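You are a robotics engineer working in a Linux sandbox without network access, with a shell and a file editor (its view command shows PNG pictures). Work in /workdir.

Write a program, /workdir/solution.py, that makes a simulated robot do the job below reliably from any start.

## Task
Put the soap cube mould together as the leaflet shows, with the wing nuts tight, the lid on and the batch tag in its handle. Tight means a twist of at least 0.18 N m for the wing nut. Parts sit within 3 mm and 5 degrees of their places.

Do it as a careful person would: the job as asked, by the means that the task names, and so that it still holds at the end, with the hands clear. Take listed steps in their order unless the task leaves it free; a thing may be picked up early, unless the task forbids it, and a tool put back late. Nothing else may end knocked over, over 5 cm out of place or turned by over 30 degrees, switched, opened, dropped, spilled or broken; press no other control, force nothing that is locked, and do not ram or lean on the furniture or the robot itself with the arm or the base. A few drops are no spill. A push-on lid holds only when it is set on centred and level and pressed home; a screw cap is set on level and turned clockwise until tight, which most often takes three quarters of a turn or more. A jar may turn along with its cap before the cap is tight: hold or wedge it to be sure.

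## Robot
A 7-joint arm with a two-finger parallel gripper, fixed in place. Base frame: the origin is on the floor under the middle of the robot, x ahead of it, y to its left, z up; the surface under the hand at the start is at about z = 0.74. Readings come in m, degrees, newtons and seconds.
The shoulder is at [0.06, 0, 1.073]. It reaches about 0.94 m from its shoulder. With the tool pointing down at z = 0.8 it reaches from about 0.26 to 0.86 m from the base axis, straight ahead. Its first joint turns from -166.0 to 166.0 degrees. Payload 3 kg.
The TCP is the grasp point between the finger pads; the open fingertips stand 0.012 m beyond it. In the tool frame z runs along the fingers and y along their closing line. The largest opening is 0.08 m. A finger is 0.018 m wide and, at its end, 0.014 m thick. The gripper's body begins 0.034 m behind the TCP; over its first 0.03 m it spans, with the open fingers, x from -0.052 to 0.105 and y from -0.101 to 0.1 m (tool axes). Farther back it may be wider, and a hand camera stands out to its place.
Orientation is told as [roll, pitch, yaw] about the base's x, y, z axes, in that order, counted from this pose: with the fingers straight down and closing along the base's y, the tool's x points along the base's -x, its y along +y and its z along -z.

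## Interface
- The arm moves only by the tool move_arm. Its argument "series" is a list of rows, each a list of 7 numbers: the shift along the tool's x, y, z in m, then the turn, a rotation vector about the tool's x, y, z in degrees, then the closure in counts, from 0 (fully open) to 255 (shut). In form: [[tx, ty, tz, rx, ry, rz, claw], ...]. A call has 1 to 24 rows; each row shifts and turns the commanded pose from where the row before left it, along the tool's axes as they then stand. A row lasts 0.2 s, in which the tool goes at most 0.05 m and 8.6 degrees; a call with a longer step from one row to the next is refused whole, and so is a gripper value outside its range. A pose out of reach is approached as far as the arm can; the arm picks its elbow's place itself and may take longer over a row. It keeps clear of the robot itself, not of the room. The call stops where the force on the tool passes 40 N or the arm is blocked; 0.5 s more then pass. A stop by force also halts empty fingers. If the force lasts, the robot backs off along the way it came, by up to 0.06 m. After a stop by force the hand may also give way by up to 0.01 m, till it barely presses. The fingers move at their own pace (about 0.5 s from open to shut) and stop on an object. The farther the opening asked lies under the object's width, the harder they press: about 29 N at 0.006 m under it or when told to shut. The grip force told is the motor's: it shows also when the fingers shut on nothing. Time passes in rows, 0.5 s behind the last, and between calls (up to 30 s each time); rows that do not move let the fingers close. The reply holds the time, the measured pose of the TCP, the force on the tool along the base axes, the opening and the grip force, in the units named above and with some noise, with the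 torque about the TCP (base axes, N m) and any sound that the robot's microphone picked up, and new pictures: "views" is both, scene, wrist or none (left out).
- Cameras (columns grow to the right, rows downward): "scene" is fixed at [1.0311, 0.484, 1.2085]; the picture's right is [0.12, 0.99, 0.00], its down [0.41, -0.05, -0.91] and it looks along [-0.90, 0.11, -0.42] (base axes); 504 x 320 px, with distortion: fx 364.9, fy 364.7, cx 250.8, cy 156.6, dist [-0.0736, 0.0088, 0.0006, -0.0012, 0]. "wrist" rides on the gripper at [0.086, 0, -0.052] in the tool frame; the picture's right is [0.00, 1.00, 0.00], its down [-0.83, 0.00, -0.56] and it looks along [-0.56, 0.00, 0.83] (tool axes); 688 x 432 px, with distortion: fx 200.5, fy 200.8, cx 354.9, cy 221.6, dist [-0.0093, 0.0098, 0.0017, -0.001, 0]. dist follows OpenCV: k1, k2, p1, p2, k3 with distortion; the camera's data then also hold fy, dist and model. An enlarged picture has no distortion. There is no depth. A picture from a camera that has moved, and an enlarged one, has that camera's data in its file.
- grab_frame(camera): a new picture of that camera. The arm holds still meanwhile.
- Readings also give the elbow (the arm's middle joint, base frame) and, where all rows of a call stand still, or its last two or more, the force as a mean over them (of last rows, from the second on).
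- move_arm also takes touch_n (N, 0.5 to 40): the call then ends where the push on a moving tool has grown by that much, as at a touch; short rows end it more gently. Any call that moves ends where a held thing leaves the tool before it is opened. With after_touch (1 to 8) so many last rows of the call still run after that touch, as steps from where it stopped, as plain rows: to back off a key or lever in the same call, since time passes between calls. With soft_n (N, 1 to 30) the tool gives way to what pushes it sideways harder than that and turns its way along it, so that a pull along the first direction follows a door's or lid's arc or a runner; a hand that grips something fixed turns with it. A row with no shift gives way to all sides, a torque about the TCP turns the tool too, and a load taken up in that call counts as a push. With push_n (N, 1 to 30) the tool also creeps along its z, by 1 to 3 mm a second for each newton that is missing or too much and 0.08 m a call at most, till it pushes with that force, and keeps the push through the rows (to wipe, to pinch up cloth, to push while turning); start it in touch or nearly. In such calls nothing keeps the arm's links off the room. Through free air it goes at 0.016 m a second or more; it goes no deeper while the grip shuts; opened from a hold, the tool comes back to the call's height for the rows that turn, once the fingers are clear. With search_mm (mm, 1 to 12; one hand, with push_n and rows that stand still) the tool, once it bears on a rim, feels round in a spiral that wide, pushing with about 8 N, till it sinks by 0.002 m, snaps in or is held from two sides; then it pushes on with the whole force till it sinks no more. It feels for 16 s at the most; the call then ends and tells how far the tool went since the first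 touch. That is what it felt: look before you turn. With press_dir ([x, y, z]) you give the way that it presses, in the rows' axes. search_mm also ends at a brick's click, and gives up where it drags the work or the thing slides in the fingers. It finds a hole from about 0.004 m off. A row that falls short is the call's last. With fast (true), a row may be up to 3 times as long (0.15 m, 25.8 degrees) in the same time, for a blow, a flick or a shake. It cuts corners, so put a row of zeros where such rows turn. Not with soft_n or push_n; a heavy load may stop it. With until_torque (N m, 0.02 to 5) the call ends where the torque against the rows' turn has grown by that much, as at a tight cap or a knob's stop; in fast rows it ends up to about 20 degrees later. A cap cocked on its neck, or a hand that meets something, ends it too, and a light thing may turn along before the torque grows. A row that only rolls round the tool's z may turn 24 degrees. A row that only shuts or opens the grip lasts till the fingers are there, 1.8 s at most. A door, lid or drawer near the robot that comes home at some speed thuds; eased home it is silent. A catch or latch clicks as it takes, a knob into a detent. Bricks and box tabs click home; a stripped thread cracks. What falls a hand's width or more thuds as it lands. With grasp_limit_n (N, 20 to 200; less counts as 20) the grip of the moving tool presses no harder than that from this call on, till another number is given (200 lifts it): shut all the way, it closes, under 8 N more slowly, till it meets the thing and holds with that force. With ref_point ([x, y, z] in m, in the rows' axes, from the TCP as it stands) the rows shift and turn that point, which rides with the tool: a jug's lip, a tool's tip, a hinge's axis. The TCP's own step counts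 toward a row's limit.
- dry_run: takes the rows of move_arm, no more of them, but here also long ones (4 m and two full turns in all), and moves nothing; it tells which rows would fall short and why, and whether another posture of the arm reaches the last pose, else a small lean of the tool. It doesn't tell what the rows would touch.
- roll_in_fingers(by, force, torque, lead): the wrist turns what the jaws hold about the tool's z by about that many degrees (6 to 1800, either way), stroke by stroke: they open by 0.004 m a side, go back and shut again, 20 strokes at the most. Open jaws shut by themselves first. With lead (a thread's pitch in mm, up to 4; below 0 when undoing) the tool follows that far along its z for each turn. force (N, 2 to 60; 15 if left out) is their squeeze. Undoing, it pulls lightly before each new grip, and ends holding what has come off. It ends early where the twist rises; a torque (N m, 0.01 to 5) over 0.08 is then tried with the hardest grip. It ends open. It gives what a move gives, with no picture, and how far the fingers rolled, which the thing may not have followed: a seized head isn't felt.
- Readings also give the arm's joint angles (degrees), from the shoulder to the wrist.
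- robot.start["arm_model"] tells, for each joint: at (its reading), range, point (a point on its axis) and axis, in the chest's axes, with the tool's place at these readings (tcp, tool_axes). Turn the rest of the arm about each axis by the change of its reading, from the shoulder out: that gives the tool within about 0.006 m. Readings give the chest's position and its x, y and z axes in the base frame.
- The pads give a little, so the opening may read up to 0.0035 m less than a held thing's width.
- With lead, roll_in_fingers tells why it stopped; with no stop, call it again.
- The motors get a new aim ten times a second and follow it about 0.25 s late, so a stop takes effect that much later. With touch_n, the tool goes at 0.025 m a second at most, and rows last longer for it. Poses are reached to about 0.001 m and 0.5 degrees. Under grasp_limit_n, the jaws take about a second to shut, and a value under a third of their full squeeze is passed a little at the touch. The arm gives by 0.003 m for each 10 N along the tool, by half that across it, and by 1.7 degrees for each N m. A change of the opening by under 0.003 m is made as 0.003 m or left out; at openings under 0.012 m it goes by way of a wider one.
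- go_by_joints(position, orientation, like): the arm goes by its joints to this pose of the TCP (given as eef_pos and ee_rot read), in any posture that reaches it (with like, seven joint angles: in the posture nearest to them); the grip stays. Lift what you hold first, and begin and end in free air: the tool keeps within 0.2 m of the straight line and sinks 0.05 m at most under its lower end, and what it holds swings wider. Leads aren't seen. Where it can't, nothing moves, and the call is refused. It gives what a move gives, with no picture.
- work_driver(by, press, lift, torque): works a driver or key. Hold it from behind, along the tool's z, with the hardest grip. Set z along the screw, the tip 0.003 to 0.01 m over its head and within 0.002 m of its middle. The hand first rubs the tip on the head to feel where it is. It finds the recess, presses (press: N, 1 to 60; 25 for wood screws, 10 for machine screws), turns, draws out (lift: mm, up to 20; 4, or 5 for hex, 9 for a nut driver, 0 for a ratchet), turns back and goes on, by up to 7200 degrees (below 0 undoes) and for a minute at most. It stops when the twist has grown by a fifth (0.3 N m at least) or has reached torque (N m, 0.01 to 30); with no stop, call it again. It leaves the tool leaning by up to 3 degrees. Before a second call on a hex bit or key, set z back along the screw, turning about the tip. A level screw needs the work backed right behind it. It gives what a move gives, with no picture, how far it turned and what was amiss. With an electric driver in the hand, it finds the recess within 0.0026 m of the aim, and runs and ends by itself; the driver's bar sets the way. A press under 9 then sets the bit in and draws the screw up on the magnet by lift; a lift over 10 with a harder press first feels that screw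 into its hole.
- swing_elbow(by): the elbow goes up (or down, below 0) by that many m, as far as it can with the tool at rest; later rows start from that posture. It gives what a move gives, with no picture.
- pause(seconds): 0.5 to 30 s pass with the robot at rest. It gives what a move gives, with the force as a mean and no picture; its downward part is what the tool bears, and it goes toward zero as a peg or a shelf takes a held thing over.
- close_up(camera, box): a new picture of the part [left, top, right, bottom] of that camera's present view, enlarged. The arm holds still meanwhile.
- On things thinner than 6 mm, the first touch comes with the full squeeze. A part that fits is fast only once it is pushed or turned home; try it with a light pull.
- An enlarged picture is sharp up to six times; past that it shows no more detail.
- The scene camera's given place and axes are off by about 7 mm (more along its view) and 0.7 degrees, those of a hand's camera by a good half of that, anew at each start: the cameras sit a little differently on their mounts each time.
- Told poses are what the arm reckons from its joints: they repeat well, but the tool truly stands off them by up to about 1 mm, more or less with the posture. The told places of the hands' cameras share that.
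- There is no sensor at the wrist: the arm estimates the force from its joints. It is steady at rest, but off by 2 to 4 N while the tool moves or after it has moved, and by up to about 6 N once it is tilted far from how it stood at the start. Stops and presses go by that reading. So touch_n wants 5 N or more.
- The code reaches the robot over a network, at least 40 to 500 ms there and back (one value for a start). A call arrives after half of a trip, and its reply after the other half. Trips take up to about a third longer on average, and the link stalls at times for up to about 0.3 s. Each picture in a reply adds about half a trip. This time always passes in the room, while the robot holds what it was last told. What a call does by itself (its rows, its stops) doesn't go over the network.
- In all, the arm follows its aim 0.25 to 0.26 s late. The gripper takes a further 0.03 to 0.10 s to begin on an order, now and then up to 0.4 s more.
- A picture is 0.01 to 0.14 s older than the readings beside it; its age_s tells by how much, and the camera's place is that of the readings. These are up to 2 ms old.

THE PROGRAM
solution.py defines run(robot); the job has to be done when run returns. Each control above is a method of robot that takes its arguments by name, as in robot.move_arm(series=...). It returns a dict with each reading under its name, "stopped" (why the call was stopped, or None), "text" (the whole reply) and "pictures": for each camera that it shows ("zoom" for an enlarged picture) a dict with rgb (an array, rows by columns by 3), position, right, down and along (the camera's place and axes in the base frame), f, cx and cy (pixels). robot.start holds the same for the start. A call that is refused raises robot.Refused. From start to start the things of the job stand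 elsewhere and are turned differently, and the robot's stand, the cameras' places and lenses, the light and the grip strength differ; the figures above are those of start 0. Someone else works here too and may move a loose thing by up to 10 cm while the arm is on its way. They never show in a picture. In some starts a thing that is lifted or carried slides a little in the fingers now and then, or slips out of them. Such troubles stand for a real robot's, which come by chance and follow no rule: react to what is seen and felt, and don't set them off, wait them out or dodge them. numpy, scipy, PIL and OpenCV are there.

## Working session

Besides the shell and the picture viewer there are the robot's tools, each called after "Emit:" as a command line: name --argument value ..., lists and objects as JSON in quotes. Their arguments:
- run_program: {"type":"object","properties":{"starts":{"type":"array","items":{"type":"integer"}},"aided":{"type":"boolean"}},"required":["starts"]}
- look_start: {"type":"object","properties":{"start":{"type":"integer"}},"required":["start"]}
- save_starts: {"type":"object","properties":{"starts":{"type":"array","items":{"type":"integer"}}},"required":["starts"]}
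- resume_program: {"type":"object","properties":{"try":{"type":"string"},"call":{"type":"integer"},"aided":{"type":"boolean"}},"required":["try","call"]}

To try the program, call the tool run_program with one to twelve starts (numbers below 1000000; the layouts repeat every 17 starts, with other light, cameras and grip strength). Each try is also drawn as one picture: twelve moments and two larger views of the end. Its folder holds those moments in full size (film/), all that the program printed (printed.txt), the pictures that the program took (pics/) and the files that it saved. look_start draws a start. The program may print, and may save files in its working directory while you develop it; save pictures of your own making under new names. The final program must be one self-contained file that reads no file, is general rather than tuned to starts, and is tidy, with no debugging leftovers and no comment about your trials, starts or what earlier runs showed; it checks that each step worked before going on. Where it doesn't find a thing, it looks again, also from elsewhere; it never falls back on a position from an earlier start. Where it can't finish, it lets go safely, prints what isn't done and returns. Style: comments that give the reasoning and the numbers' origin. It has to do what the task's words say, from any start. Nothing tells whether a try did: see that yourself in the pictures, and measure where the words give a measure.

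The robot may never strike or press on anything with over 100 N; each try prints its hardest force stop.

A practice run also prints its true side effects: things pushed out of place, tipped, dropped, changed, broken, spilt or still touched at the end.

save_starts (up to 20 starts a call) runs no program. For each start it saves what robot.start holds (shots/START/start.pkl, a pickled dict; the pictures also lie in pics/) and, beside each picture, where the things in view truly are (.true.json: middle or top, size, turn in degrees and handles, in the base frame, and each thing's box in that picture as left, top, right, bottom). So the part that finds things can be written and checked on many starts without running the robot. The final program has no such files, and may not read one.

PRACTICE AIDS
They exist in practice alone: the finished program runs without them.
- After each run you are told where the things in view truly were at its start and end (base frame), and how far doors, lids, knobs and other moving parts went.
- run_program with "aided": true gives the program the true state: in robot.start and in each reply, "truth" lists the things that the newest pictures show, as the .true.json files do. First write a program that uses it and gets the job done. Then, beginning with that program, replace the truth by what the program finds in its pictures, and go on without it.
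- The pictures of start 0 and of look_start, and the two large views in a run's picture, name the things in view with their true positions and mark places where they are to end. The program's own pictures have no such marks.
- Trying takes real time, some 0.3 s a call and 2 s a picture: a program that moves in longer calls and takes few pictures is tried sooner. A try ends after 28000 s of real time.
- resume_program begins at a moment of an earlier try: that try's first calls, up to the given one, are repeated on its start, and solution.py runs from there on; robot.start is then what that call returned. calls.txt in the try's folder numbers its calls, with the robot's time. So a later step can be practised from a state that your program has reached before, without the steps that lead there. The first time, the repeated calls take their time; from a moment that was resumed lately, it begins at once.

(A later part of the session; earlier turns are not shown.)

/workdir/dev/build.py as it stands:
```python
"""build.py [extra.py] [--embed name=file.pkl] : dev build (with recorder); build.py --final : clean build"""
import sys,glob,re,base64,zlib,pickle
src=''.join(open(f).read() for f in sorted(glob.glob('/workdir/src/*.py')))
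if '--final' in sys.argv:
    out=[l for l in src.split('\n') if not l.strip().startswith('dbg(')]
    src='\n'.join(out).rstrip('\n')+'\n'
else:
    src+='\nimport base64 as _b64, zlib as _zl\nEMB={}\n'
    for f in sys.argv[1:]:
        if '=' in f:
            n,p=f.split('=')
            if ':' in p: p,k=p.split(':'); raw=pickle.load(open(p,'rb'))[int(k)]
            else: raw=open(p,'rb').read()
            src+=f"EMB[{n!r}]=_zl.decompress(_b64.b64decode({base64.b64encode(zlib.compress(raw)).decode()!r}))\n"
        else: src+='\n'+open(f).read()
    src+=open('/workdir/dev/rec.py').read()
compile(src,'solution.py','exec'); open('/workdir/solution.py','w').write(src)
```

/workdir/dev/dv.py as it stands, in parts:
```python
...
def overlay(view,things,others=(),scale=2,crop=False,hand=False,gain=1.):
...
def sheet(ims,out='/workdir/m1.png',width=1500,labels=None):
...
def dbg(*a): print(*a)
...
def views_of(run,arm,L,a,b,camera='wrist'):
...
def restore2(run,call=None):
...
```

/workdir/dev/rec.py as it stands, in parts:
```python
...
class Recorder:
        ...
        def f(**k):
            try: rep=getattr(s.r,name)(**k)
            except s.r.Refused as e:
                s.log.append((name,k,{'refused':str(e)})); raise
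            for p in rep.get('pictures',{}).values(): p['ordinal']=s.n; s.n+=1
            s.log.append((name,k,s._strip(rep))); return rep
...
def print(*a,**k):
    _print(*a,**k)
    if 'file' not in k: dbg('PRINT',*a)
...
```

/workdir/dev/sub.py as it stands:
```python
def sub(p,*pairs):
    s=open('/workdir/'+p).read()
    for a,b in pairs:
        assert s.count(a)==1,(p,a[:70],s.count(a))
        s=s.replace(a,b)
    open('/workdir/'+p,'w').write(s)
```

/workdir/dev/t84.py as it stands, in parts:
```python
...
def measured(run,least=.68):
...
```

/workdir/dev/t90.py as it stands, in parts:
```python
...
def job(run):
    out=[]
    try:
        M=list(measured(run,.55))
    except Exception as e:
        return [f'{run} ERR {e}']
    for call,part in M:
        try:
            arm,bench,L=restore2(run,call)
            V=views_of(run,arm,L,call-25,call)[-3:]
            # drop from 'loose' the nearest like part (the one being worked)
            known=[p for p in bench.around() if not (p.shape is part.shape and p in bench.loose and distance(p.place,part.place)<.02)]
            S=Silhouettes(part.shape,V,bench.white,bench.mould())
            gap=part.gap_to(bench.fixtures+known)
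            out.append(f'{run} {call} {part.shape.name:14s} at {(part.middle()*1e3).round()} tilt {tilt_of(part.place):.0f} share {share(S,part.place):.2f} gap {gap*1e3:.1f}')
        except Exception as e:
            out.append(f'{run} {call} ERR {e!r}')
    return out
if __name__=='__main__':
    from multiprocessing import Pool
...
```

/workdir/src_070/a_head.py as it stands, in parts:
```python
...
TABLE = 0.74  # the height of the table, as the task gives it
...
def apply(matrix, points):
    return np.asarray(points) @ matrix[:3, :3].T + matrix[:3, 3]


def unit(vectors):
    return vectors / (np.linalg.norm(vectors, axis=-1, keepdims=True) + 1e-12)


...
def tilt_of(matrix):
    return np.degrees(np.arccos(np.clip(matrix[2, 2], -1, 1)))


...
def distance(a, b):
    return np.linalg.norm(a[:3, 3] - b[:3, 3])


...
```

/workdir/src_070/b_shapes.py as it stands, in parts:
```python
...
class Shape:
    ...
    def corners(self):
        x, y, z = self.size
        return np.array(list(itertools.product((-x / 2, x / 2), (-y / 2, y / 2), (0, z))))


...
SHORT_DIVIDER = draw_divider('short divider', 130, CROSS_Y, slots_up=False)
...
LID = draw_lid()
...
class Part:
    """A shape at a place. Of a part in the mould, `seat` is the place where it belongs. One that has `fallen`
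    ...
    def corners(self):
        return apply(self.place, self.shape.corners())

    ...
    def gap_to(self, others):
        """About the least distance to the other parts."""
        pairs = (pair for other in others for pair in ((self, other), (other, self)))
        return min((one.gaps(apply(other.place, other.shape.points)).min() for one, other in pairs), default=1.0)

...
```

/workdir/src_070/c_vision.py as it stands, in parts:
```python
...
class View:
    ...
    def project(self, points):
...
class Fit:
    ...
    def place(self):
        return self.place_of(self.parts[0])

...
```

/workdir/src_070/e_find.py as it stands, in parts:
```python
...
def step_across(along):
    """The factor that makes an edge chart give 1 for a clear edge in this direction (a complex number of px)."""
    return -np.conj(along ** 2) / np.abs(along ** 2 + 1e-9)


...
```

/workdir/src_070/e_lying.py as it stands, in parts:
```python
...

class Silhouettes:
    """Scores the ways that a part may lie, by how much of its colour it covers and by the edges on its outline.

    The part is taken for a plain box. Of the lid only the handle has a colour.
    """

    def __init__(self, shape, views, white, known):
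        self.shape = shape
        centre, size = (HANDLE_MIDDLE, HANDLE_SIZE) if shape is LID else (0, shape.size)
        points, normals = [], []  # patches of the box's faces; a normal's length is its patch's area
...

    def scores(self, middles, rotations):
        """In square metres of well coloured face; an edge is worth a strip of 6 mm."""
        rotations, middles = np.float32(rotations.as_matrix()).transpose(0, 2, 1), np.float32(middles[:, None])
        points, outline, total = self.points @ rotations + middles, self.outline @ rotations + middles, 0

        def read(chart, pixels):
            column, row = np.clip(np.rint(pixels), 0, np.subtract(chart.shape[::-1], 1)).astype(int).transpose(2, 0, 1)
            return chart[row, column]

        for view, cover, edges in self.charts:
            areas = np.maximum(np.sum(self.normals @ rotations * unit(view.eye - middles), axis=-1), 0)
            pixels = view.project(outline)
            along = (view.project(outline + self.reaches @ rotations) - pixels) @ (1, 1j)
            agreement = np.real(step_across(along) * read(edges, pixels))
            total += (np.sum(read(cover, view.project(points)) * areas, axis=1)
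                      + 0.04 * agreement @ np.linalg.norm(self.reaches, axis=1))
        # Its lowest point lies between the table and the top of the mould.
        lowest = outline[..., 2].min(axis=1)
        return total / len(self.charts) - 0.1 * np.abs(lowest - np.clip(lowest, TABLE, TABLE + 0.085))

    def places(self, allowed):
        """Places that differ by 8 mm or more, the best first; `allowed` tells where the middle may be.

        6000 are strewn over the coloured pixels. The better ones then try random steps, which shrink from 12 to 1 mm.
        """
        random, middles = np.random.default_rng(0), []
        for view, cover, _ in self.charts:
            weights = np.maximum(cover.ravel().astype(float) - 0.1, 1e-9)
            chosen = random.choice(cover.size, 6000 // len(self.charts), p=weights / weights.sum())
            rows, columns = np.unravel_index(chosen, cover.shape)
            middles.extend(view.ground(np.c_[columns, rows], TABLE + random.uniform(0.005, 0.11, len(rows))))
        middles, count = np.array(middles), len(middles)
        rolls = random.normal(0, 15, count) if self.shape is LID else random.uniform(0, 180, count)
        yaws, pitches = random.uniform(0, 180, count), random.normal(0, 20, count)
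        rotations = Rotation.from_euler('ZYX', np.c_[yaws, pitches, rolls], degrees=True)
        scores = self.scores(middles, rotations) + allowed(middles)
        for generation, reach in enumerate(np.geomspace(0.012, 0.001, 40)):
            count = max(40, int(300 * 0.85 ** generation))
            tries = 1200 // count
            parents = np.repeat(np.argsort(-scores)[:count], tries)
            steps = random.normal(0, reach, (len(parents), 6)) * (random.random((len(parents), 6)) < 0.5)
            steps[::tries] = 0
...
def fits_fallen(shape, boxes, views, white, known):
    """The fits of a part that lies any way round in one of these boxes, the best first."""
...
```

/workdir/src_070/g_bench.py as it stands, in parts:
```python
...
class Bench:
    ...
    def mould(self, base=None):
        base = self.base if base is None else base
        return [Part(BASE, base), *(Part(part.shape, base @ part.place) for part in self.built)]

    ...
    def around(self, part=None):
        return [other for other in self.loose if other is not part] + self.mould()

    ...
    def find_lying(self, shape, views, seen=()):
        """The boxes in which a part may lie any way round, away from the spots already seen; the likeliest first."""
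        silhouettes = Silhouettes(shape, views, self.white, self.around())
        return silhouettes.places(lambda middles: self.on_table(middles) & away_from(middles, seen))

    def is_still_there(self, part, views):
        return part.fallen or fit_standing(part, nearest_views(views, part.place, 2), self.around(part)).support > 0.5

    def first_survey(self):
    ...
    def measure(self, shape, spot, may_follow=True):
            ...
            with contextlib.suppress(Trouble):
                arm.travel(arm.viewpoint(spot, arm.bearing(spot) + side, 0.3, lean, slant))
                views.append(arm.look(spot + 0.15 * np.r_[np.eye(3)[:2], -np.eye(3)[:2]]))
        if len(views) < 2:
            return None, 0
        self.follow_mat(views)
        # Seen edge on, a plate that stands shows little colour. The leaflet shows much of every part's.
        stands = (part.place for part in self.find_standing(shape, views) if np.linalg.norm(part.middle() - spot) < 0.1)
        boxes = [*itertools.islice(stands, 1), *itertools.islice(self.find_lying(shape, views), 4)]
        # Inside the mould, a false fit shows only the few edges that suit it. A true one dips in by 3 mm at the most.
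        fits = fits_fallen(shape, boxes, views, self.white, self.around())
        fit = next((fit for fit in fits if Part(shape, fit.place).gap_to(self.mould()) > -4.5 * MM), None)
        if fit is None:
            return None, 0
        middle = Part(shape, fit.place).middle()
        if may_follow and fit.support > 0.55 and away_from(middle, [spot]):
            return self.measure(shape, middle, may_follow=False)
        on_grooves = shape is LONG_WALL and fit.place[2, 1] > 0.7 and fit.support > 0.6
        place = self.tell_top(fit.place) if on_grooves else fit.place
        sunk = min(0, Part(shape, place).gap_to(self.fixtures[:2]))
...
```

```bash
cd /workdir && cat > /tmp/e.py <<'EOF'
exec(open('/workdir/dev/sub.py').read())
sub('src/e_lying.py',
("""class Silhouettes:
""","""def read_off(chart, pixels):
    column, row = np.moveaxis(np.clip(np.rint(pixels), 0, np.subtract(chart.shape[::-1], 1)).astype(int), -1, 0)
    return chart[row, column]


class Silhouettes:
"""),
("""        points, outline, total = self.points @ rotations + middles, self.outline @ rotations + middles, 0

        def read(chart, pixels):
            column, row = np.clip(np.rint(pixels), 0, np.subtract(chart.shape[::-1], 1)).astype(int).transpose(2, 0, 1)
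            return chart[row, column]

""","""        points, outline, total = self.points @ rotations + middles, self.outline @ rotations + middles, 0
"""),
("step_across(along) * read(edges, pixels)","step_across(along) * read_off(edges, pixels)"),
("np.sum(read(cover, view.project(points)) * areas, axis=1)","np.sum(read_off(cover, view.project(points)) * areas, axis=1)"),
("""    def places(self, allowed):
""","""    def shows_colour(self, place):
        \"\"\"A rack's edges can pass for a plate's, but no colour at all gives -0.5, and a plate seen edge on about 0.\"\"\"
        middle, covered, areas = place @ self.shape.middle, [], []
        for view, cover, _ in self.charts:
            covered.extend(read_off(cover, view.project(apply(middle, self.points))))
            areas.extend(np.maximum(self.normals @ middle[:3, :3].T @ unit(view.eye - middle[:3, 3]), 0))
        return np.average(covered, weights=areas) > -0.3

    def places(self, allowed):
"""))
sub('src/g_bench.py',
("""        boxes = [*itertools.islice(stands, 1), *itertools.islice(self.find_lying(shape, views), 4)]
        # Inside the mould, a false fit shows only the few edges that suit it. A true one dips in by 3 mm at the most.
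        fits = fits_fallen(shape, boxes, views, self.white, self.around())
""","""        silhouettes = Silhouettes(shape, views, self.white, self.around())
        boxes = [*itertools.islice(stands, 1), *itertools.islice(silhouettes.places(self.on_table), 4)]
        fits = fits_fallen(shape, boxes, views, self.white, self.around())
        fits = (fit for fit in fits if silhouettes.shows_colour(fit.place))
        # Inside the mould, a false fit shows only the few edges that suit it. A true one dips in by 3 mm at the most.
"""))
EOF
python3 /tmp/e.py && sed -i 's/S=Silhouettes(part.shape,V,bench.white,bench.mould())/S=Silhouettes(part.shape,V,bench.white,known)/; s/gap {gap\*1e3:.1f}/{S.shows_colour(part.place)}/' dev/t90.py && timeout 550 python3 dev/t90.py | awk '$(NF-1)<0.1'
```

```text
069_start167 267 short divider  at [349. 651. 772.] tilt 0 share 0.06 True
070_start0 311 short divider  at [351. 604. 772.] tilt 0 share 0.04 True
070_start1 392 short divider  at [386. 557. 771.] tilt 0 share 0.03 True
070_start10 445 short divider  at [419. 758. 777.] tilt 159 share -0.44 False
070_start10 487 short divider  at [418. 763. 770.] tilt 154 share -0.50 False
070_start10 542 short divider  at [471. 762. 773.] tilt 154 share -0.49 False
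070_start10 562 short divider  at [429. 763. 769.] tilt 159 share -0.43 False
070_start11 460 short divider  at [517. 686. 784.] tilt 149 share -0.50 False
070_start15 438 short divider  at [418. 710. 761.] tilt 152 share -0.50 False
070_start15 494 short divider  at [425. 711. 767.] tilt 25 share -0.50 False
070_start15 546 short divider  at [415. 565. 771.] tilt 0 share 0.03 True
070_start15 556 short divider  at [412. 715. 767.] tilt 26 share -0.50 False
070_start15 566 short divider  at [370. 710. 767.] tilt 157 share -0.50 False
070_start15 1491 batch tag      at [477. 456. 774.] tilt 8 share -0.01 True
070_start16 136 long wall      at [579. 668. 848.] tilt 109 share 0.01 True
070_start16 247 long wall      at [546. 753. 771.] tilt 156 share -0.11 True
070_start16 303 long wall      at [543. 732. 772.] tilt 57 share -0.13 True
070_start16 364 long wall      at [366. 613. 844.] tilt 88 share -0.04 True
070_start4 318 short divider  at [341. 547. 773.] tilt 9 share -0.02 True
070_start4 378 short divider  at [ 99. 522. 787.] tilt 165 share -0.50 False
070_start4 587 short divider  at [366. 581. 764.] tilt 90 share 0.06 True
070_start4 832 short divider  at [340. 547. 772.] tilt 8 share 0.05 True
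070_start8 259 short divider  at [286. 641. 772.] tilt 0 share 0.01 True
070_start9 518 short divider  at [679. 443. 781.] tilt 162 share -0.50 False
070_start9 570 short divider  at [681. 428. 779.] tilt 160 share -0.50 False
070_start9 625 short divider  at [684. 429. 773.] tilt 159 share -0.50 False
```

```bash
cd /workdir && cat dev/resume.py; python3 dev/resume.py 070_start10; grep -n "=====\|looking again\|measured\|inject\|DROP" runs/070_start10/dbg.txt | cut -c1-170 | sed -n 1,60p
```

```text
"""resume.py RUN CALL [extra.py] : builds a solution that goes on from a saved state (CALL must be a key of states.pkl; without CALL lists them)"""
import sys,glob,pickle,subprocess
d=sorted(glob.glob(f'/workdir/runs/{sys.argv[1]}*'))[0]; S=pickle.load(open(d+'/states.pkl','rb'))
if len(sys.argv)<3: print({k:pickle.loads(v)['left'] for k,v in S.items()}); sys.exit()
pickle.dump(pickle.load(open(d+'/rec.pkl','rb'))[0][2],open('/tmp/st.pkl','wb'))
F=pickle.loads(S[int(sys.argv[2])]).get('fixtures')
if F is None:
    exec(open('/workdir/dev/dv.py').read()); arm,bench,L=restore(sys.argv[1],min(S)); add_fixtures(sys.argv[1],arm,bench,L); F=[(p.shape.name,p.shape.size,p.place) for p in bench.fixtures]
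pickle.dump(F,open('/tmp/fx.pkl','wb'))
subprocess.run(['python3','/workdir/dev/build.py','start=/tmp/st.pkl',f'state={d}/states.pkl:{sys.argv[2]}','fixtures=/tmp/fx.pkl','/workdir/dev/x_boot.py',*sys.argv[3:]])
{37: 18, 52: 18, 115: 18, 171: 17, 198: 16, 225: 15, 252: 14, 279: 13, 306: 12, 333: 11, 360: 10, 387: 9, 403: 9, 458: 9, 500: 9, 572: 8, 702: 8, 861: 8, 1023: 8}
6:[37|152] ===== make room -24 0 0 6.8
10:[46|153] PRINT the fingers missed the clamp bar; looking again
22:[84|192]   measured clamp bar near [154.31 585.75 762.6 ] at [154.38 586.   763.19] tilt 0.0 yaw -179.84 fallen False 0.83
24:[84|192] ===== make room -24 0 0 6.8
28:[98|193] ===== long wall grasp 0 0 0 45.0 yaw -180 way 0.0  t 180.5
31:[109|195] INJECTED DROP 1
32:[110|195] PRINT injected long wall; looking again
43:[144|290]   measured long wall near [-125.87  614.26  775.  ] at [-126.02  614.66  775.13] tilt 0.0 yaw 0.06 fallen False 0.83
45:[144|290] ===== long wall grasp 0 0 0 45.0 yaw -180 way 0.0  t 247.1
59:[171|300] ===== long wall grasp 0 0 0 45.0 yaw 24 way 0.0  t 291.3
73:[198|310] ===== short wall grasp 0 0 0 46.0 yaw 90 way 0.0  t 333.3
87:[225|320] ===== short wall grasp -18 -4 0 46.0 yaw 90 way 0.0  t 367.3
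101:[252|330] ===== long divider grasp -64 -12 4 42.0 yaw 179 way 0.0  t 402.4
115:[279|339] ===== long divider grasp -80 -20 12 42.0 yaw 176 way 0.0  t 438.7
129:[306|348] ===== short divider grasp 40 0 0 42.0 yaw 90 way 0.0  t 473.5
143:[333|357] ===== short divider grasp 32 0 0 42.0 yaw 90 way 0.0  t 510.3
157:[360|366] ===== short divider grasp 0 0 0 42.0 yaw 90 way 0.0  t 545.3
171:[387|375] ===== short divider grasp 0 0 0 42.0 yaw 90 way 0.0  t 580.8
174:[398|376] INJECTED DROP 0.67
175:[399|376] PRINT injected short divider; looking again
186:[445|491]   measured short divider near [288.56 749.3  798.45] at [419.23 758.49 777.44] tilt 158.57 yaw -0.33 fallen True 0.86
188:[445|491] ===== lay out short divider on face False stays False grasp 53 28 0 41.0 yaw 169
190:[452|491] PRINT the fingers missed the short divider; looking again
200:[487|559]   measured short divider near [365.9  751.9  749.82] at [417.92 762.85 770.02] tilt 153.79 yaw -179.97 fallen True 0.83
202:[487|559] ===== lay out short divider on face False stays False grasp -53 -28 -6 44.0 yaw 170
204:[494|559] PRINT the fingers missed the short divider; looking again
215:[542|682]   measured short divider near [422.35 801.36 761.05] at [470.77 761.5  773.26] tilt 153.89 yaw -177.63 fallen True 0.66
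218:[562|780]   measured short divider near [288.39 749.15 798.22] at [428.93 763.42 769.45] tilt 158.67 yaw -0.01 fallen True 0.81
220:[562|780] ===== lay out short divider on face False stays False grasp 53 28 0 41.0 yaw 169
223:[572|780] ===== clamp bar grasp -24 0 0 6.8 yaw 90 way 180.0  t 985.8
332:[691|835] PRINT the clamp bar would not go in; looking again
340:[731|876]   measured clamp bar near [156.97 532.74 773.62] at [156.84 532.43 773.  ] tilt 0.0 yaw 89.75 fallen False 0.88
342:[731|876] ===== clamp bar grasp 24 0 0 6.8 yaw 90 way 0.0  t 1185.2
451:[850|931] PRINT the clamp bar would not go in; looking again
459:[893|973]   measured clamp bar near [157.03 532.3  772.82] at [157.08 532.41 773.23] tilt 0.0 yaw 89.81 fallen False 0.89
461:[893|973] ===== clamp bar grasp 24 0 0 6.8 yaw 90 way 0.0  t 1390.6
570:[1012|1028] PRINT the clamp bar would not go in; looking again
579:[1052|1069]   measured clamp bar near [156.9  532.5  772.91] at [157.02 532.45 773.26] tilt 0.0 yaw 89.75 fallen False 0.89
581:[1052|1069] ===== clamp bar grasp 24 0 0 6.8 yaw 90 way 0.0  t 1596.6
```

```bash
cd /workdir && python3 dev/resume.py 070_start10 403 && python3 dev/resume.py 070_start9; python3 dev/resume.py 070_start15; grep -n "INJECTED\|injected" runs/070_start9/dbg.txt runs/070_start15/dbg.txt | cut -c1-120; python3 dev/resume.py 070_start10 403; cat dev/x_boot.py
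```

```text
{38: 18, 69: 18, 203: 18, 298: 17, 325: 16, 352: 15, 379: 14, 406: 13, 433: 12, 460: 11, 476: 11, 531: 11, 583: 11, 635: 10, 662: 9, 689: 8, 728: 7, 750: 6, 821: 6, 901: 5, 918: 5, 1059: 4, 1075: 4, 1205: 3, 1222: 3, 1401: 2, 1409: 2, 1460: 1, 1475: 1}
{38: 18, 69: 18, 188: 17, 221: 16, 248: 15, 275: 14, 302: 13, 329: 12, 356: 11, 383: 10, 399: 10, 451: 10, 507: 10, 576: 9, 603: 8, 653: 7, 675: 6, 741: 6, 873: 5, 890: 5, 1030: 4, 1046: 4, 1114: 4, 1252: 3, 1268: 3, 1308: 3, 1355: 3, 1395: 2, 1450: 1, 1458: 1, 1505: 1, 1608: 1}
runs/070_start9/dbg.txt:13:[63|155] INJECTED DROP 1
runs/070_start9/dbg.txt:14:[64|155] PRINT injected long wall; looking again
runs/070_start9/dbg.txt:179:[471|738] INJECTED DROP 0.07
runs/070_start9/dbg.txt:180:[472|738] PRINT injected short divider; looking again
runs/070_start9/dbg.txt:296:[815|1306] INJECTED DROP over stud
runs/070_start9/dbg.txt:297:[816|1306] PRINT injected nut at stud; looking again
runs/070_start9/dbg.txt:311:[913|1386] INJECTED DROP 0.56
runs/070_start9/dbg.txt:312:[914|1386] PRINT injected nut; looking again
runs/070_start9/dbg.txt:341:[1070|1544] INJECTED DROP 5
runs/070_start9/dbg.txt:342:[1071|1544] PRINT injected nut; looking again
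runs/070_start9/dbg.txt:371:[1217|1678] INJECTED DROP 0.87
runs/070_start9/dbg.txt:372:[1218|1678] PRINT injected nut; looking again
runs/070_start9/dbg.txt:433:[1470|1867] INJECTED DROP 5
runs/070_start9/dbg.txt:434:[1471|1867] PRINT injected batch tag; looking again
runs/070_start15/dbg.txt:13:[64|155] INJECTED DROP 0.56
runs/070_start15/dbg.txt:14:[65|155] PRINT injected long wall; looking again
runs/070_start15/dbg.txt:159:[394|487] INJECTED DROP 0.63
runs/070_start15/dbg.txt:160:[395|487] PRINT injected short divider; looking again
runs/070_start15/dbg.txt:276:[736|1158] INJECTED DROP 0.67
runs/070_start15/dbg.txt:277:[737|1158] PRINT injected nut; looking again
runs/070_start15/dbg.txt:307:[884|1340] INJECTED DROP 3
runs/070_start15/dbg.txt:308:[885|1340] PRINT injected nut; looking again
runs/070_start15/dbg.txt:340:[1040|1522] INJECTED DROP 4
runs/070_start15/dbg.txt:341:[1041|1522] PRINT injected nut; looking again
runs/070_start15/dbg.txt:478:[1499|2017] INJECTED DROP 2
runs/070_start15/dbg.txt:479:[1500|2017] PRINT injected batch tag; looking again
def boot(robot):
    st=_pk.loads(EMB['start']); now=robot.start
    robot.start=st; 
    for p,sh in zip(('wrist','scene'),((432,688,3),(320,504,3))): st['pictures'][p]['rgb']=np.zeros(sh)
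    arm=Arm(robot); arm._read(now); arm.aim=arm.tool
    d=_pk.loads(EMB['state']); arm.mount,arm.room_camera,arm.claw=d['mount'],d['room'],d['claw']
    S={s.name:s for s in (BASE,LONG_WALL,SHORT_WALL,LONG_DIVIDER,SHORT_DIVIDER,BAR,LID,TAG,NUT)}
    bench=Bench(arm); bench.base=d['base']; bench.mat=raised(d['base'],-.02); bench.white=d['white']; bench.built=[Part(S[n],p,s) for n,p,s in d['built']]; bench.loose=[Part(S[n],p) for n,p in d['loose'] if n!='wing nut']
    for p,f in zip([q for q in bench.loose],[f for (n,_),f in zip(d['loose'],d.get('fallen',[False]*99)) if n!='wing nut']): p.fallen=f
    for n,size,p in _pk.loads(EMB['fixtures']):
        sh=TABLE_SLAB if n=='table' else BAR_REST if n=='rest' else next(r for r in RACKS.values() if abs(r.size[0]-size[0])<.001) if n=='rack' else draw_plain(n,size/MM,25)
        bench.fixtures.append(Part(sh,p))
    bench.table=bench.fixtures[1]; bench.mat=raised(bench.fixtures[0].place,MAT_THICKNESS)@shift(y=.0615); bench.mat[2,3]=bench.base[2,3]-.02
    arm.surroundings=[Part(SURROUNDINGS,bench.mat)]
    return arm,bench,[*WALLS_AND_DIVIDERS,*BARS,*NUTS,*LID_AND_TAG][-d['left']:]
SEATS=1
def run(robot):
    arm,bench,todo=boot(robot)
    del todo[SEATS:]
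    try: work(arm,bench,todo)
    except Trouble as e: print('Stopped',e,len(todo))
    let_go(arm)
```

Emit:
resume_program --try "070_start10" --call 403

```text
start 10: the program ran to its end; ended at 1770 s after 539 calls; force stops 0; side effects: none; picture: runs/071_start10/film.png
truly, at the start (base frame, m): cube mould base middle [0.155, 0.721, 0.793], turned 0.0 degrees; long mould wall middle [-0.125, 0.615, 0.774], turned 0.0 degrees; short mould wall middle [0.51, 0.657, 0.774], turned -90.0 degrees; long divider middle [0.449, 0.802, 0.771], turned 0.0 degrees; clamp bar middle [0.155, 0.586, 0.762], turned 90.0 degrees; long mould wall middle [-0.161, 0.526, 0.774], turned 24.0 degrees; short mould wall middle [0.555, 0.658, 0.774], turned 90.0 degrees; long divider middle [0.449, 0.76, 0.771], turned 0.0 degrees; clamp bar middle [0.155, 0.524, 0.762], turned 90.0 degrees; short divider middle [0.34, 0.657, 0.771], turned 90.0 degrees; short divider middle [0.381, 0.657, 0.771], turned 90.0 degrees; short divider middle [0.422, 0.657, 0.771], turned 90.0 degrees; short divider middle [0.463, 0.657, 0.771], turned 90.0 degrees; mould lid middle [-0.187, 0.769, 0.767], turned 107.0 degrees; batch tag middle [0.525, 0.542, 0.774], turned 0.0 degrees; wing nut middle [0.421, 0.476, 0.747], turned -7.0 degrees
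truly, at the end (base frame, m): cube mould base middle [0.155, 0.721, 0.793], turned 0.0 degrees; long mould wall middle [0.154, 0.791, 0.794], turned 0.0 degrees; short mould wall middle [0.26, 0.72, 0.794], turned -90.0 degrees; long divider middle [0.154, 0.7, 0.791], turned 0.0 degrees; clamp bar middle [0.157, 0.532, 0.772], turned 180.0 degrees; long mould wall middle [0.154, 0.651, 0.794], turned -180.0 degrees; short mould wall middle [0.048, 0.72, 0.794], turned 90.0 degrees; long divider middle [0.154, 0.741, 0.791], turned 0.0 degrees; clamp bar middle [0.155, 0.524, 0.762], turned 90.0 degrees; short divider middle [0.093, 0.721, 0.791], turned 90.0 degrees; short divider middle [0.134, 0.721, 0.791], turned 90.0 degrees; short divider middle [0.174, 0.721, 0.791], turned 90.0 degrees; short divider middle [0.216, 0.721, 0.791], turned 90.0 degrees; mould lid middle [-0.187, 0.769, 0.767], turned 107.0 degrees; batch tag middle [0.525, 0.542, 0.774], turned 0.0 degrees; wing nut middle [0.421, 0.476, 0.747], turned -7.0 degrees
no short divider was found; looking again
no short divider was found; looking again
no short divider was found; looking again
no short divider was found; looking again
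the arm found no way to a pose; looking again
real s 1739 cpu 703
```

```bash
cd /workdir; cut -c1-200 runs/071_start10/dbg.txt | grep -v "  mat \|mould again" | head -70
```

```text
[0|-1] PRINT no short divider was found; looking again
[7|7]   mould [-0.05  0.25  0.44  0.03  0.03 -0.07] 0.8 | part [-0.04 -0.08  0.07  0.38 -0.21 -0.18] 0.37 106
[7|8]   mould [-0.05  0.25  0.43  0.03  0.04 -0.07] 0.8 | part [ 0.16 -0.18  4.98  0.39  4.95 -0.19] 0.44 121
[7|9]   mould [-0.04  0.25  0.44  0.03  0.04 -0.07] 0.8 | part [ 0.72 -0.18  0.64  0.82 -0.05 -0.13] 0.48 136
[7|10]   mould [-0.04  0.25  0.44  0.03  0.04 -0.07] 0.81 | part [-0.38 -0.48 -2.76  0.56  5.29 -0.16] 0.44 146
[7|11]   mould [-0.03  0.25  0.45  0.03  0.05 -0.07] 0.81 | part [-0.36 -1.13 -3.59  0.23  3.32 -0.43] 0.39 170
[7|11]   in seat [ 0.5   0.88 16.24  0.78 -0.02 -0.01] 0.48
[72|266] survey 5 views, missing ['short divider', 'wing nut']
[140|520] survey 11 views, missing ['short divider', 'wing nut']
[140|520] PRINT no short divider was found; looking again
[147|528]   mould [-0.35 -0.55  0.26  0.02  0.03  0.02] 0.8 | part [ 0.46 -0.   -0.56  0.32  0.13  0.05] 0.41 104
[147|529]   mould [-0.35 -0.55  0.25  0.02  0.03  0.02] 0.8 | part [-0.35  0.22  4.84  0.59  4.7  -0.2 ] 0.4 118
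[147|530]   mould [-0.34 -0.55  0.26  0.02  0.04  0.02] 0.81 | part [-0.2  -0.02  0.48  0.75 -0.01  0.03] 0.48 133
[147|531]   mould [-0.34 -0.55  0.27  0.02  0.04  0.02] 0.81 | part [-0.46 -0.17 -5.51  0.59  2.3  -0.07] 0.45 138
[147|532]   mould [-0.35 -0.55  0.26  0.02  0.04  0.02] 0.81 | part [-0.46 -0.52 -3.72  0.7   3.28 -0.1 ] 0.38 170
[147|532]   in seat [ 0.29  0.67 16.26  0.72  0.01  0.01] 0.48
[202|735] survey 5 views, missing ['short divider', 'wing nut']
[260|940] survey 11 views, missing ['short divider', 'wing nut']
[260|940] PRINT no short divider was found; looking again
[267|948]   mould [-0.17  0.05  0.2   0.06  0.02 -0.04] 0.8 | part [-0.33  0.12 -0.48  0.43 -0.07 -0.16] 0.38 103
[267|949]   mould [-0.17  0.05  0.19  0.06  0.02 -0.04] 0.8 | part [ 0.1   0.06  4.85  0.55  4.8  -0.26] 0.44 120
[267|950]   mould [-0.17  0.05  0.19  0.06  0.02 -0.04] 0.81 | part [-0.13  0.01  0.41  0.85 -0.24 -0.12] 0.5 133
[267|951]   mould [-0.18  0.05  0.19  0.06  0.02 -0.04] 0.8 | part [-0.38 -0.24 -4.28  0.68  3.9  -0.14] 0.46 143
[267|952]   mould [-0.17  0.05  0.19  0.07  0.03 -0.04] 0.8 | part [-0.41 -0.74  1.13  0.6   2.93 -0.15] 0.4 184
[267|952]   in seat [-0.2   0.77 16.24  0.83 -0.18 -0.09] 0.5
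[322|1158] survey 5 views, missing ['short divider', 'wing nut']
[380|1364] survey 11 views, missing ['short divider', 'wing nut']
[380|1364] PRINT no short divider was found; looking again
[387|1372]   mould [-0.21 -0.23  0.28  0.03 -0.   -0.01] 0.8 | part [-0.29 -0.15  0.    0.15 -0.39 -0.04] 0.38 104
[387|1373]   mould [-0.21 -0.23  0.28  0.03  0.   -0.01] 0.8 | part [-0.5  -0.26  3.67  0.2   1.16 -0.02] 0.41 118
[387|1374]   mould [-0.21 -0.23  0.28  0.03  0.01 -0.01] 0.81 | part [-0.01 -0.21  0.44  0.35 -0.1  -0.03] 0.49 134
[387|1375]   mould [-0.2  -0.23  0.29  0.03  0.01 -0.01] 0.81 | part [-0.76 -0.36 -3.17  0.29  5.07 -0.19] 0.45 144
[387|1376]   mould [-0.19 -0.24  0.29  0.03  0.01 -0.01] 0.81 | part [ 0.27 -0.65 -3.07  0.46  1.6  -0.33] 0.4 170
[387|1376]   in seat [ 0.17  0.44 16.17  0.35 -0.07 -0.04] 0.49
[432|1533]   measured short divider near [288.58 749.33 798.19] at [288.52 749.37 798.64] tilt 89.54 yaw 0.31 fallen True 0.84
[432|1533] survey 5 views, missing ['wing nut']
[432|1533] ===== lay out short divider on face True stays True grasp 0 0 0 127.0 yaw 179
[439|1533]   lifted 43.2 [-1.1 -3.1  1.1] [ 0.15 -0.1   0.27]
[442|1533] PRINT the arm found no way to a pose; looking again
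[456|1541]   mould [-0.26 -0.05  0.35  0.02 -0.01 -0.04] 0.81 | part [-0.02  0.21  0.07  0.25 -0.45 -0.16] 0.4 104
[456|1542]   mould [-0.26 -0.05  0.34  0.02 -0.01 -0.04] 0.81 | part [ 0.25  0.17  0.46  0.42  0.6  -0.07] 0.43 118
[456|1543]   mould [-0.26 -0.05  0.34  0.02 -0.01 -0.04] 0.81 | part [ 0.07  0.19  0.55  0.7  -0.2  -0.1 ] 0.49 136
[456|1544]   mould [-0.25 -0.05  0.34  0.02 -0.   -0.03] 0.81 | part [-0.11 -0.05  0.85  0.76  3.12 -0.12] 0.46 155
[456|1545]   mould [-0.25 -0.05  0.34  0.02 -0.   -0.03] 0.81 | part [-0.29 -0.37 -2.88  0.54  5.43 -0.18] 0.38 171
[456|1545]   in seat [ 0.05  0.69 16.19  0.71 -0.18 -0.05] 0.49
[484|1599]   measured short divider near [245.4  749.2  749.82] at [288.76 749.42 798.45] tilt 89.78 yaw 0.05 fallen True 0.81
[484|1599] survey 6 views, missing ['wing nut']
[484|1599] ===== lay out short divider on face True stays True grasp 0 16 0 127.0 yaw 0
[491|1599]   lifted 43.2 [ 0.8 -3.  -0.4] [ 0.3  -0.03  0.16]
[495|1599]    stopped: stopped in row 21: the force on the tool changed by as much as was ask [ 0.4 -2.3  3.8] [0.18 0.03 0.11] 43.2
[495|1599]   set down [-2.74 -1.23 10.88 -0.13  0.1   0.1 ] [ 0.4 -2.3  3.8] 43.2
[500|1599]   pinched 44.1 [ 0.6 -3.5  1.1] 862.1
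[514|1652]   measured short divider near [652.83 485.47 752.82] at [654.53 453.93 806.67] tilt 89.91 yaw -127.51 fallen True 0.88
[514|1652] ===== short divider grasp 0 -28 -10 42.0 yaw 100 way 0.0 fallen t 1698.0
[521|1652]   lifted 2.3 [-1.7 -3.7 -3. ] [ 0.41  0.11 -0.24]
[526|1653]   mould [ 0.13 -0.45  0.33 -0.13 -0.01  0.01] 0.83 | part [ 1.   -0.13  0.9   0.11 -0.14  0.15] 0.85 130
[526|1654]   mould [ 0.13 -0.45  0.33 -0.14  0.    0.01] 0.83 | part [ 1.07 -0.13  1.04  0.13 -0.22  0.17] 0.85 130
[530|1655]   mould [ 0.03 -0.22  0.4  -0.13  0.03  0.01] 0.85 | part [ 0.11  0.01  0.02 -0.05 -0.15 -0.01] 0.8 125
[530|1656]   mould [ 0.04 -0.22  0.4  -0.13  0.03  0.01] 0.85 | part [ 0.29  0.01 -0.01 -0.04 -0.44  0.  ] 0.8 125
[530|1656]   down  [0. 0. 0.] [ 0.21  0.57 41.61  0.1   0.26 -0.21] [-0.2 -4.4  0.7] lowest -25.85
[535|1657]   mould [ 0.47  0.1   0.44 -0.05 -0.06 -0.  ] 0.84 | part [-0.11  0.04  0.21  0.33  0.05  0.17] 0.84 56
[535|1658]   mould [ 0.47  0.1   0.44 -0.05 -0.06 -0.  ] 0.84 | part [ 7.16 -0.    3.22  0.23  1.08  0.1 ] 0.86 56
[535|1658]   down  [0. 0. 0.] [ 0.04  0.17 -1.06  0.56 -0.01 -0.17] [-1.5 -3.9  4.9] lowest -26.09
[539|1659]   mould [-0.13 -0.08  0.58 -0.04 -0.04 -0.03] 0.84 | part [-0.41 -0.76  0.26 -0.55 -0.07 -0.26] 0.9 110
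[539|1660]   mould [-0.13 -0.08  0.59 -0.04 -0.04 -0.03] 0.84 | part [-0.4  -0.76 -3.72 -0.55 -0.08 -0.26] 0.9 110
[539|1660]   in seat [-0.2  -0.27 -0.36 -0.51 -0.11 -0.26] 0.9
[539|1660] PRINT real s 1739 cpu 703
```

```bash
cd /workdir && python3 dev/build.py --final && cat > dev/t91.py <<'EOF'
import sys
exec(open('/workdir/dev/dv.py').read())
import inspect
text=open('/workdir/src/e_lying.py').read()
def job(a):
    run,call,variant=a
    g=globals()
    exec(text.replace('random.normal(0, 20, count)',variant),g)
    arm,bench,L=restore2(run,call); shape=SHORT_DIVIDER
    V=views_of(run,arm,L,call-25,call)[-3:]
    known=bench.around()
    S=g['Silhouettes'](shape,V,bench.white,known)
    boxes=list(itertools.islice(S.places(bench.on_table),4))
    F=[f for f in g['fits_fallen'](shape,boxes,V,bench.white,known) if S.shows_colour(f.place) and Part(shape,f.place).gap_to(bench.mould())>-4.5e-3]
    return f'{run} {call} {variant[:22]} '+' | '.join(f'{(Part(shape,f.place).middle()*1e3).round()} tilt {tilt_of(f.place):.0f} pitch {np.degrees(np.arcsin(f.place[2,0])):.0f} s {f.support:.2f}' for f in F[:1])
if __name__=='__main__':
    from multiprocessing import Pool
    J=[(r,c,v) for r,c in (('070_start10',445),('070_start10',562),('070_start15',438),('070_start15',494),('070_start9',518),('070_start9',570),('070_start11',470),('070_start4',308)) for v in ('random.normal(0, 20, count)','15 * random.standard_cauchy(count)')]
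    with Pool(2) as p:
        for o in p.imap(job,J): print(o,flush=True)
EOF
timeout 550 python3 dev/t91.py
```

```text
070_start10 445 random.normal(0, 20, c 
070_start10 445 15 * random.standard_c 
070_start10 562 random.normal(0, 20, c 
070_start10 562 15 * random.standard_c 
070_start15 438 random.normal(0, 20, c 
070_start15 438 15 * random.standard_c 
070_start15 494 random.normal(0, 20, c 
070_start15 494 15 * random.standard_c 
070_start9 518 random.normal(0, 20, c 
070_start9 518 15 * random.standard_c 
070_start9 570 random.normal(0, 20, c 
070_start9 570 15 * random.standard_c 
070_start11 470 random.normal(0, 20, c [179. 616. 821.] tilt 11 pitch -11 s 0.81
070_start11 470 15 * random.standard_c [179. 616. 821.] tilt 11 pitch 11 s 0.84
070_start4 308 random.normal(0, 20, c [365. 546. 764.] tilt 90 pitch 0 s 0.88
070_start4 308 15 * random.standard_c [365. 546. 764.] tilt 90 pitch 0 s 0.88
```

```bash
cd /workdir && cat > dev/t92.py <<'EOF'
exec(open('/workdir/dev/dv.py').read())
ims=[]
for run,call in (('070_start10',445),('070_start15',438),('070_start9',518)):
    arm,bench,L=restore2(run,call); shape=SHORT_DIVIDER
    V=views_of(run,arm,L,call-25,call)[-3:]
    known=bench.around()
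    S=Silhouettes(shape,V,bench.white,known)
    boxes=list(itertools.islice(S.places(bench.on_table),4))
    for b in boxes: print(run,'box',(Part(shape,b).middle()*1e3).round(),'pitch',np.degrees(np.arcsin(b[2,0])).round(),'tilt',round(tilt_of(b)))
    F=fits_fallen(shape,boxes,V,bench.white,known)
    for f in F[:5]: print('   fit',(Part(shape,f.place).middle()*1e3).round(),'pitch',np.degrees(np.arcsin(f.place[2,0])).round(),round(f.support,2),S.shows_colour(f.place),round(Part(shape,f.place).gap_to(bench.mould())*1e3,1))
    for v in V:
        im=overlay(v,[Part(shape,F[0].place)],known,scale=1); k=480/im.shape[1]; ims.append(cv2.resize(im,None,fx=k,fy=k,interpolation=cv2.INTER_AREA))
sheet(ims)
EOF
timeout 550 python3 dev/t92.py
```

```text
070_start10 box [414. 758. 772.] pitch -10.0 tilt 23
070_start10 box [397. 745. 803.] pitch -55.0 tilt 116
070_start10 box [390. 744. 804.] pitch -61.0 tilt 110
070_start10 box [383. 797. 775.] pitch 14.0 tilt 149
   fit [419. 758. 777.] pitch 1.0 0.86 False 54.0
   fit [420. 759. 777.] pitch -1.0 0.86 False 54.7
   fit [412. 759. 777.] pitch 0.0 0.86 False 46.4
   fit [412. 759. 777.] pitch -0.0 0.86 False 46.5
   fit [407. 746. 809.] pitch 58.0 0.77 False 45.6
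070_start15 box [425. 710. 765.] pitch 4.0 tilt 156
070_start15 box [412. 709. 767.] pitch -6.0 tilt 156
070_start15 box [388. 708. 772.] pitch -11.0 tilt 25
070_start15 box [373. 667. 764.] pitch -1.0 tilt 167
   fit [376. 667. 762.] pitch 0.0 0.75 False 59.2
   fit [376. 667. 762.] pitch -0.0 0.75 False 59.1
   fit [417. 710. 763.] pitch 0.0 0.76 False 100.0
   fit [417. 710. 763.] pitch 0.0 0.76 False 99.6
   fit [374. 667. 762.] pitch 0.0 0.72 False 57.2
070_start9 box [670. 447. 783.] pitch 20.0 tilt 27
070_start9 box [668. 459. 763.] pitch -1.0 tilt 162
070_start9 box [682. 433. 786.] pitch 20.0 tilt 152
070_start9 box [668. 447. 784.] pitch -1.0 tilt 162
   fit [658. 465. 781.] pitch -0.0 0.73 False 58.2
   fit [659. 464. 781.] pitch 0.0 0.72 False 59.8
   fit [670. 442. 796.] pitch 0.0 0.73 False 83.0
   fit [670. 442. 796.] pitch 0.0 0.73 False 83.0
   fit [696. 427. 781.] pitch 1.0 0.71 False 112.2
```

View /workdir/m1.png

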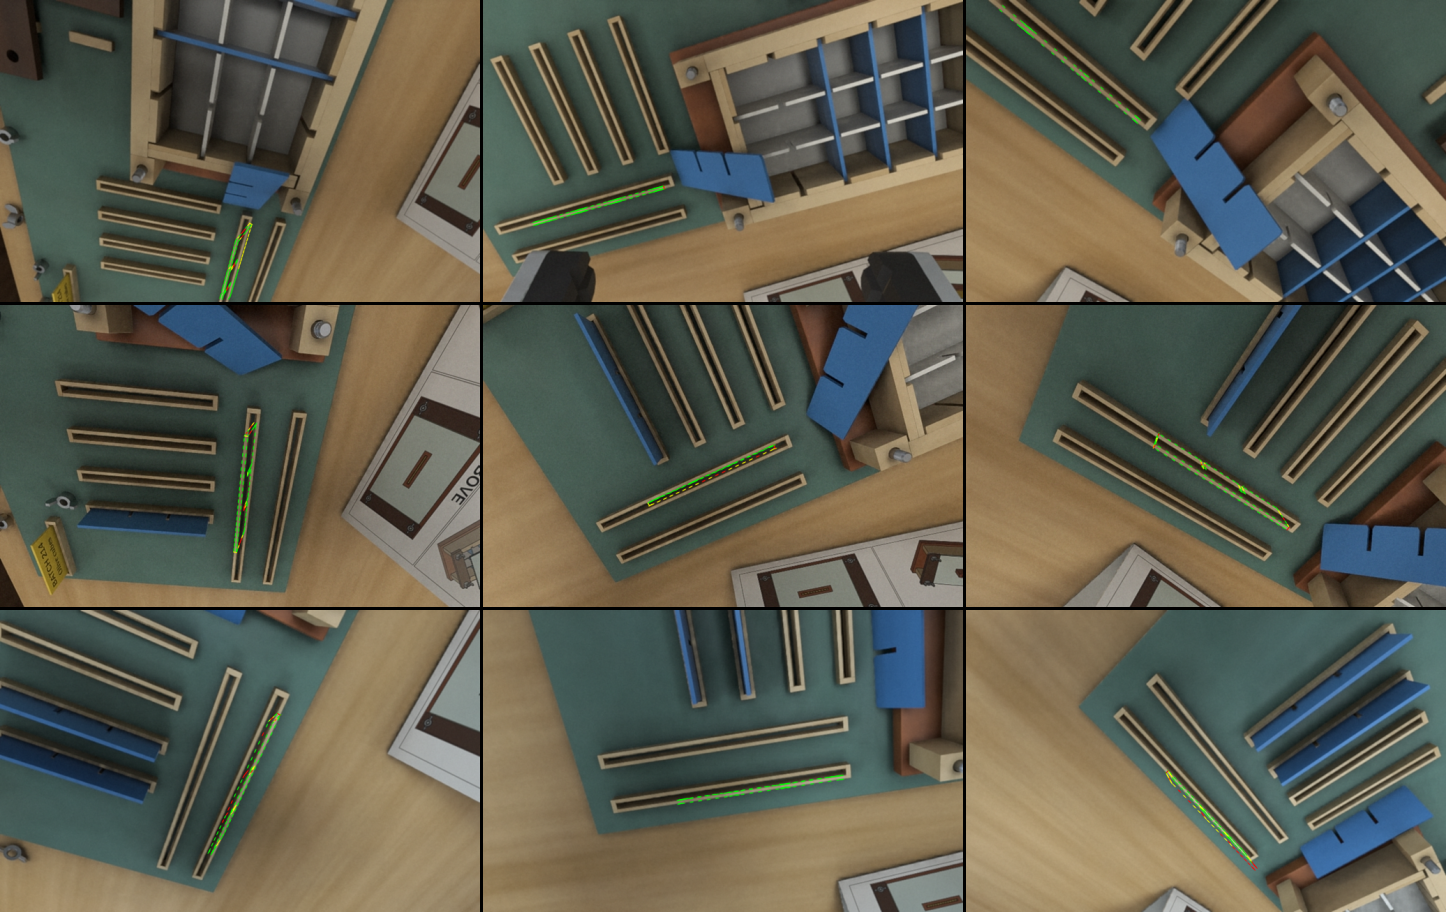

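```bash
cd /workdir && cat > /tmp/e.py <<'EOF'
import re
s=open('/workdir/src/e_lying.py').read()
a=s.index("    def scores(self, middles, rotations):"); b=s.index("    def places(self, allowed):")
new='''    def colours(self, middles, axes):
        """For each pose, the area of well coloured face in all views together, and how far to trust its edges.

        A rack's edges can pass for a plate's. But no colour at all gives -0.5 of the area; a plate seen edge on, 0.
        """
        points, normals, coloured, shown = self.points @ axes + middles, self.normals @ axes, 0, 0
        for view, cover, _ in self.charts:
            areas = np.maximum(np.sum(normals * unit(view.eye - middles), axis=-1), 0)
            coloured += np.sum(read_off(cover, view.project(points)) * areas, axis=-1)
            shown += np.sum(areas, axis=-1)
        return coloured, np.clip(1 + 2 * coloured / shown, 0, 1)

    def shows_colour(self, place):
        middle = place @ self.shape.middle
        return self.colours(middle[:3, 3], middle[:3, :3].T)[1] > 0.4

    def scores(self, middles, rotations):
        """In square metres of well coloured face; an edge is worth a strip of 6 mm."""
        axes, middles = np.float32(rotations.as_matrix()).transpose(0, 2, 1), np.float32(middles[:, None])
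        total, trust = self.colours(middles, axes)
        outline = self.outline @ axes + middles
        for view, _, edges in self.charts:
            pixels = view.project(outline)
            along = (view.project(outline + self.reaches @ axes) - pixels) @ (1, 1j)
            agreement = np.real(step_across(along) * read_off(edges, pixels))
            total += 0.04 * trust * (agreement @ np.linalg.norm(self.reaches, axis=1))
        # Its lowest point lies between the table and the top of the mould.
        lowest = outline[..., 2].min(axis=1)
        return total / len(self.charts) - 0.1 * np.abs(lowest - np.clip(lowest, TABLE, TABLE + 0.085))

'''
open('/workdir/src/e_lying.py','w').write(s[:a]+new+s[b:])
EOF
python3 /tmp/e.py && timeout 550 python3 dev/t91.py
```

```text
070_start10 445 random.normal(0, 20, c [288. 749. 799.] tilt 90 pitch 46 s 0.85
070_start10 445 15 * random.standard_c [288. 749. 799.] tilt 90 pitch 46 s 0.85
070_start10 562 random.normal(0, 20, c [288. 749. 799.] tilt 90 pitch 46 s 0.85
070_start10 562 15 * random.standard_c [306. 769. 795.] tilt 64 pitch 54 s 0.40
070_start15 438 random.normal(0, 20, c [415. 565. 772.] tilt 1 pitch 0 s 0.80
070_start15 438 15 * random.standard_c [417. 565. 772.] tilt 6 pitch -0 s 0.80
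070_start15 494 random.normal(0, 20, c [304. 750. 839.] tilt 78 pitch -58 s 0.65
070_start15 494 15 * random.standard_c [232. 624. 799.] tilt 58 pitch 36 s 0.77
070_start9 518 random.normal(0, 20, c 
070_start9 518 15 * random.standard_c 
070_start9 570 random.normal(0, 20, c [614. 629. 786.] tilt 115 pitch -45 s 0.64
070_start9 570 15 * random.standard_c [611. 590. 834.] tilt 79 pitch 52 s 0.62
070_start11 470 random.normal(0, 20, c [179. 616. 821.] tilt 11 pitch -11 s 0.81
070_start11 470 15 * random.standard_c [179. 616. 821.] tilt 11 pitch -11 s 0.81
070_start4 308 random.normal(0, 20, c [365. 546. 764.] tilt 90 pitch 0 s 0.88
070_start4 308 15 * random.standard_c [365. 546. 764.] tilt 90 pitch 0 s 0.88
```

```bash
cd /workdir && cat > dev/t93.py <<'EOF'
import sys
src=open('/workdir/dev/t84.py').read().split("if __name__")[0]
exec(src)
NEW=Silhouettes
g=dict(globals()); exec(open('/workdir/src_070/e_lying.py').read(),g); OLD=g['Silhouettes']
def job(run):
    out=[]
    for call,part in measured(run,.7):
        if tilt_of(part.place)<8 and part.shape is not LID: continue
        arm,bench,L=restore2(run,call); shape=part.shape
        V=views_of(run,arm,L,call-25,call)[-3:]
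        known=[p for p in bench.around() if not (p.shape is part.shape and p in bench.loose and distance(p.place,part.place)<.02)]
        r=[]
        for C in (OLD,NEW):
            S=C(shape,V,bench.white,known)
            boxes=list(itertools.islice(S.places(bench.on_table),4))
            c=part.corners()
            r.append([round(1e3*np.linalg.norm(apply(b,shape.corners())[:,None]-c,axis=2).min(1).max()) for b in boxes])
        if NEW(shape,V,bench.white,known).shows_colour(part.place): out.append(f'{run} {call} {shape.name:14s} old {min(r[0])} ({np.argmin(r[0])}) new {min(r[1])} ({np.argmin(r[1])})')
    return out
if __name__=='__main__':
    from multiprocessing import Pool
    runs=[os.path.basename(d) for d in sorted(glob.glob('/workdir/runs/070*')) if 'measured' in open(d+'/dbg.txt').read()]
    with Pool(2) as p:
        for o in p.imap(job,runs):
            if o: print('\n'.join(o),flush=True)
EOF
timeout 570 python3 dev/t93.py
```

```text
070_start1 128 long wall      old 5 (0) new 5 (0)
070_start1 154 long wall      old 2 (0) new 2 (0)
070_start1 180 long wall      old 1 (0) new 1 (0)
070_start1 1431 batch tag      old 2 (0) new 2 (0)
070_start1 1462 batch tag      old 2 (0) new 2 (0)
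070_start11 470 short divider  old 1 (0) new 0 (0)
070_start13 1109 lid            old 1 (0) new 1 (0)
070_start13 1179 batch tag      old 4 (0) new 4 (0)
070_start13 1210 batch tag      old 1 (0) new 1 (0)
070_start15 115 long wall      old 2 (0) new 2 (0)
070_start15 126 clamp bar      old 2 (3) new 2 (3)
070_start15 155 long wall      old 1 (0) new 2 (0)
070_start15 1534 batch tag      old 4 (0) new 3 (0)
070_start15 1551 batch tag      old 1 (0) new 3 (0)
070_start15 1569 batch tag      old 1 (0) new 1 (0)
070_start15 1587 batch tag      old 2 (0) new 2 (0)
070_start15 1605 batch tag      old 2 (0) new 2 (0)
070_start15 1641 batch tag      old 2 (0) new 2 (0)
070_start15 1672 batch tag      old 2 (0) new 2 (0)
070_start16 100 long wall      old 2 (0) new 2 (0)
070_start16 136 long wall      old 32 (2) new 84 (0)
070_start16 364 long wall      old 106 (0) new 74 (2)
070_start3 1451 batch tag      old 1 (0) new 1 (0)
070_start3 1482 batch tag      old 2 (0) new 2 (0)
070_start4 170 short wall     old 1 (0) new 2 (0)
070_start4 247 short wall     old 6 (2) new 14 (0)
070_start4 308 short divider  old 4 (0) new 4 (0)
070_start4 318 short divider  old 4 (3) new 5 (2)
070_start4 358 short divider  old 9 (0) new 9 (0)
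070_start4 388 short wall     old 2 (0) new 2 (0)
070_start4 419 short wall     old 2 (0) new 2 (0)
070_start4 569 short divider  old 3 (0) new 4 (0)
070_start4 587 short divider  old 98 (0) new 99 (0)
070_start4 618 short divider  old 3 (0) new 3 (0)
070_start4 662 short divider  old 3 (0) new 2 (0)
070_start4 693 short divider  old 2 (0) new 2 (0)
070_start4 1654 batch tag      old 2 (0) new 3 (0)
070_start5 100 long wall      old 3 (0) new 3 (0)
070_start5 160 long wall      old 4 (0) new 4 (0)
070_start5 187 long wall      old 1 (0) new 1 (0)
070_start9 104 long wall      old 5 (0) new 5 (0)
070_start9 125 long wall      old 12 (2) new 12 (2)
070_start9 147 long wall      old 1 (0) new 1 (0)
070_start9 169 long wall      old 3 (0) new 3 (0)
070_start9 199 long wall      old 2 (0) new 1 (0)
070_start9 235 long wall      old 2 (0) new 2 (0)
070_start9 265 long wall      old 1 (0) new 2 (0)
070_start9 1438 lid            old 1 (0) new 0 (0)
```

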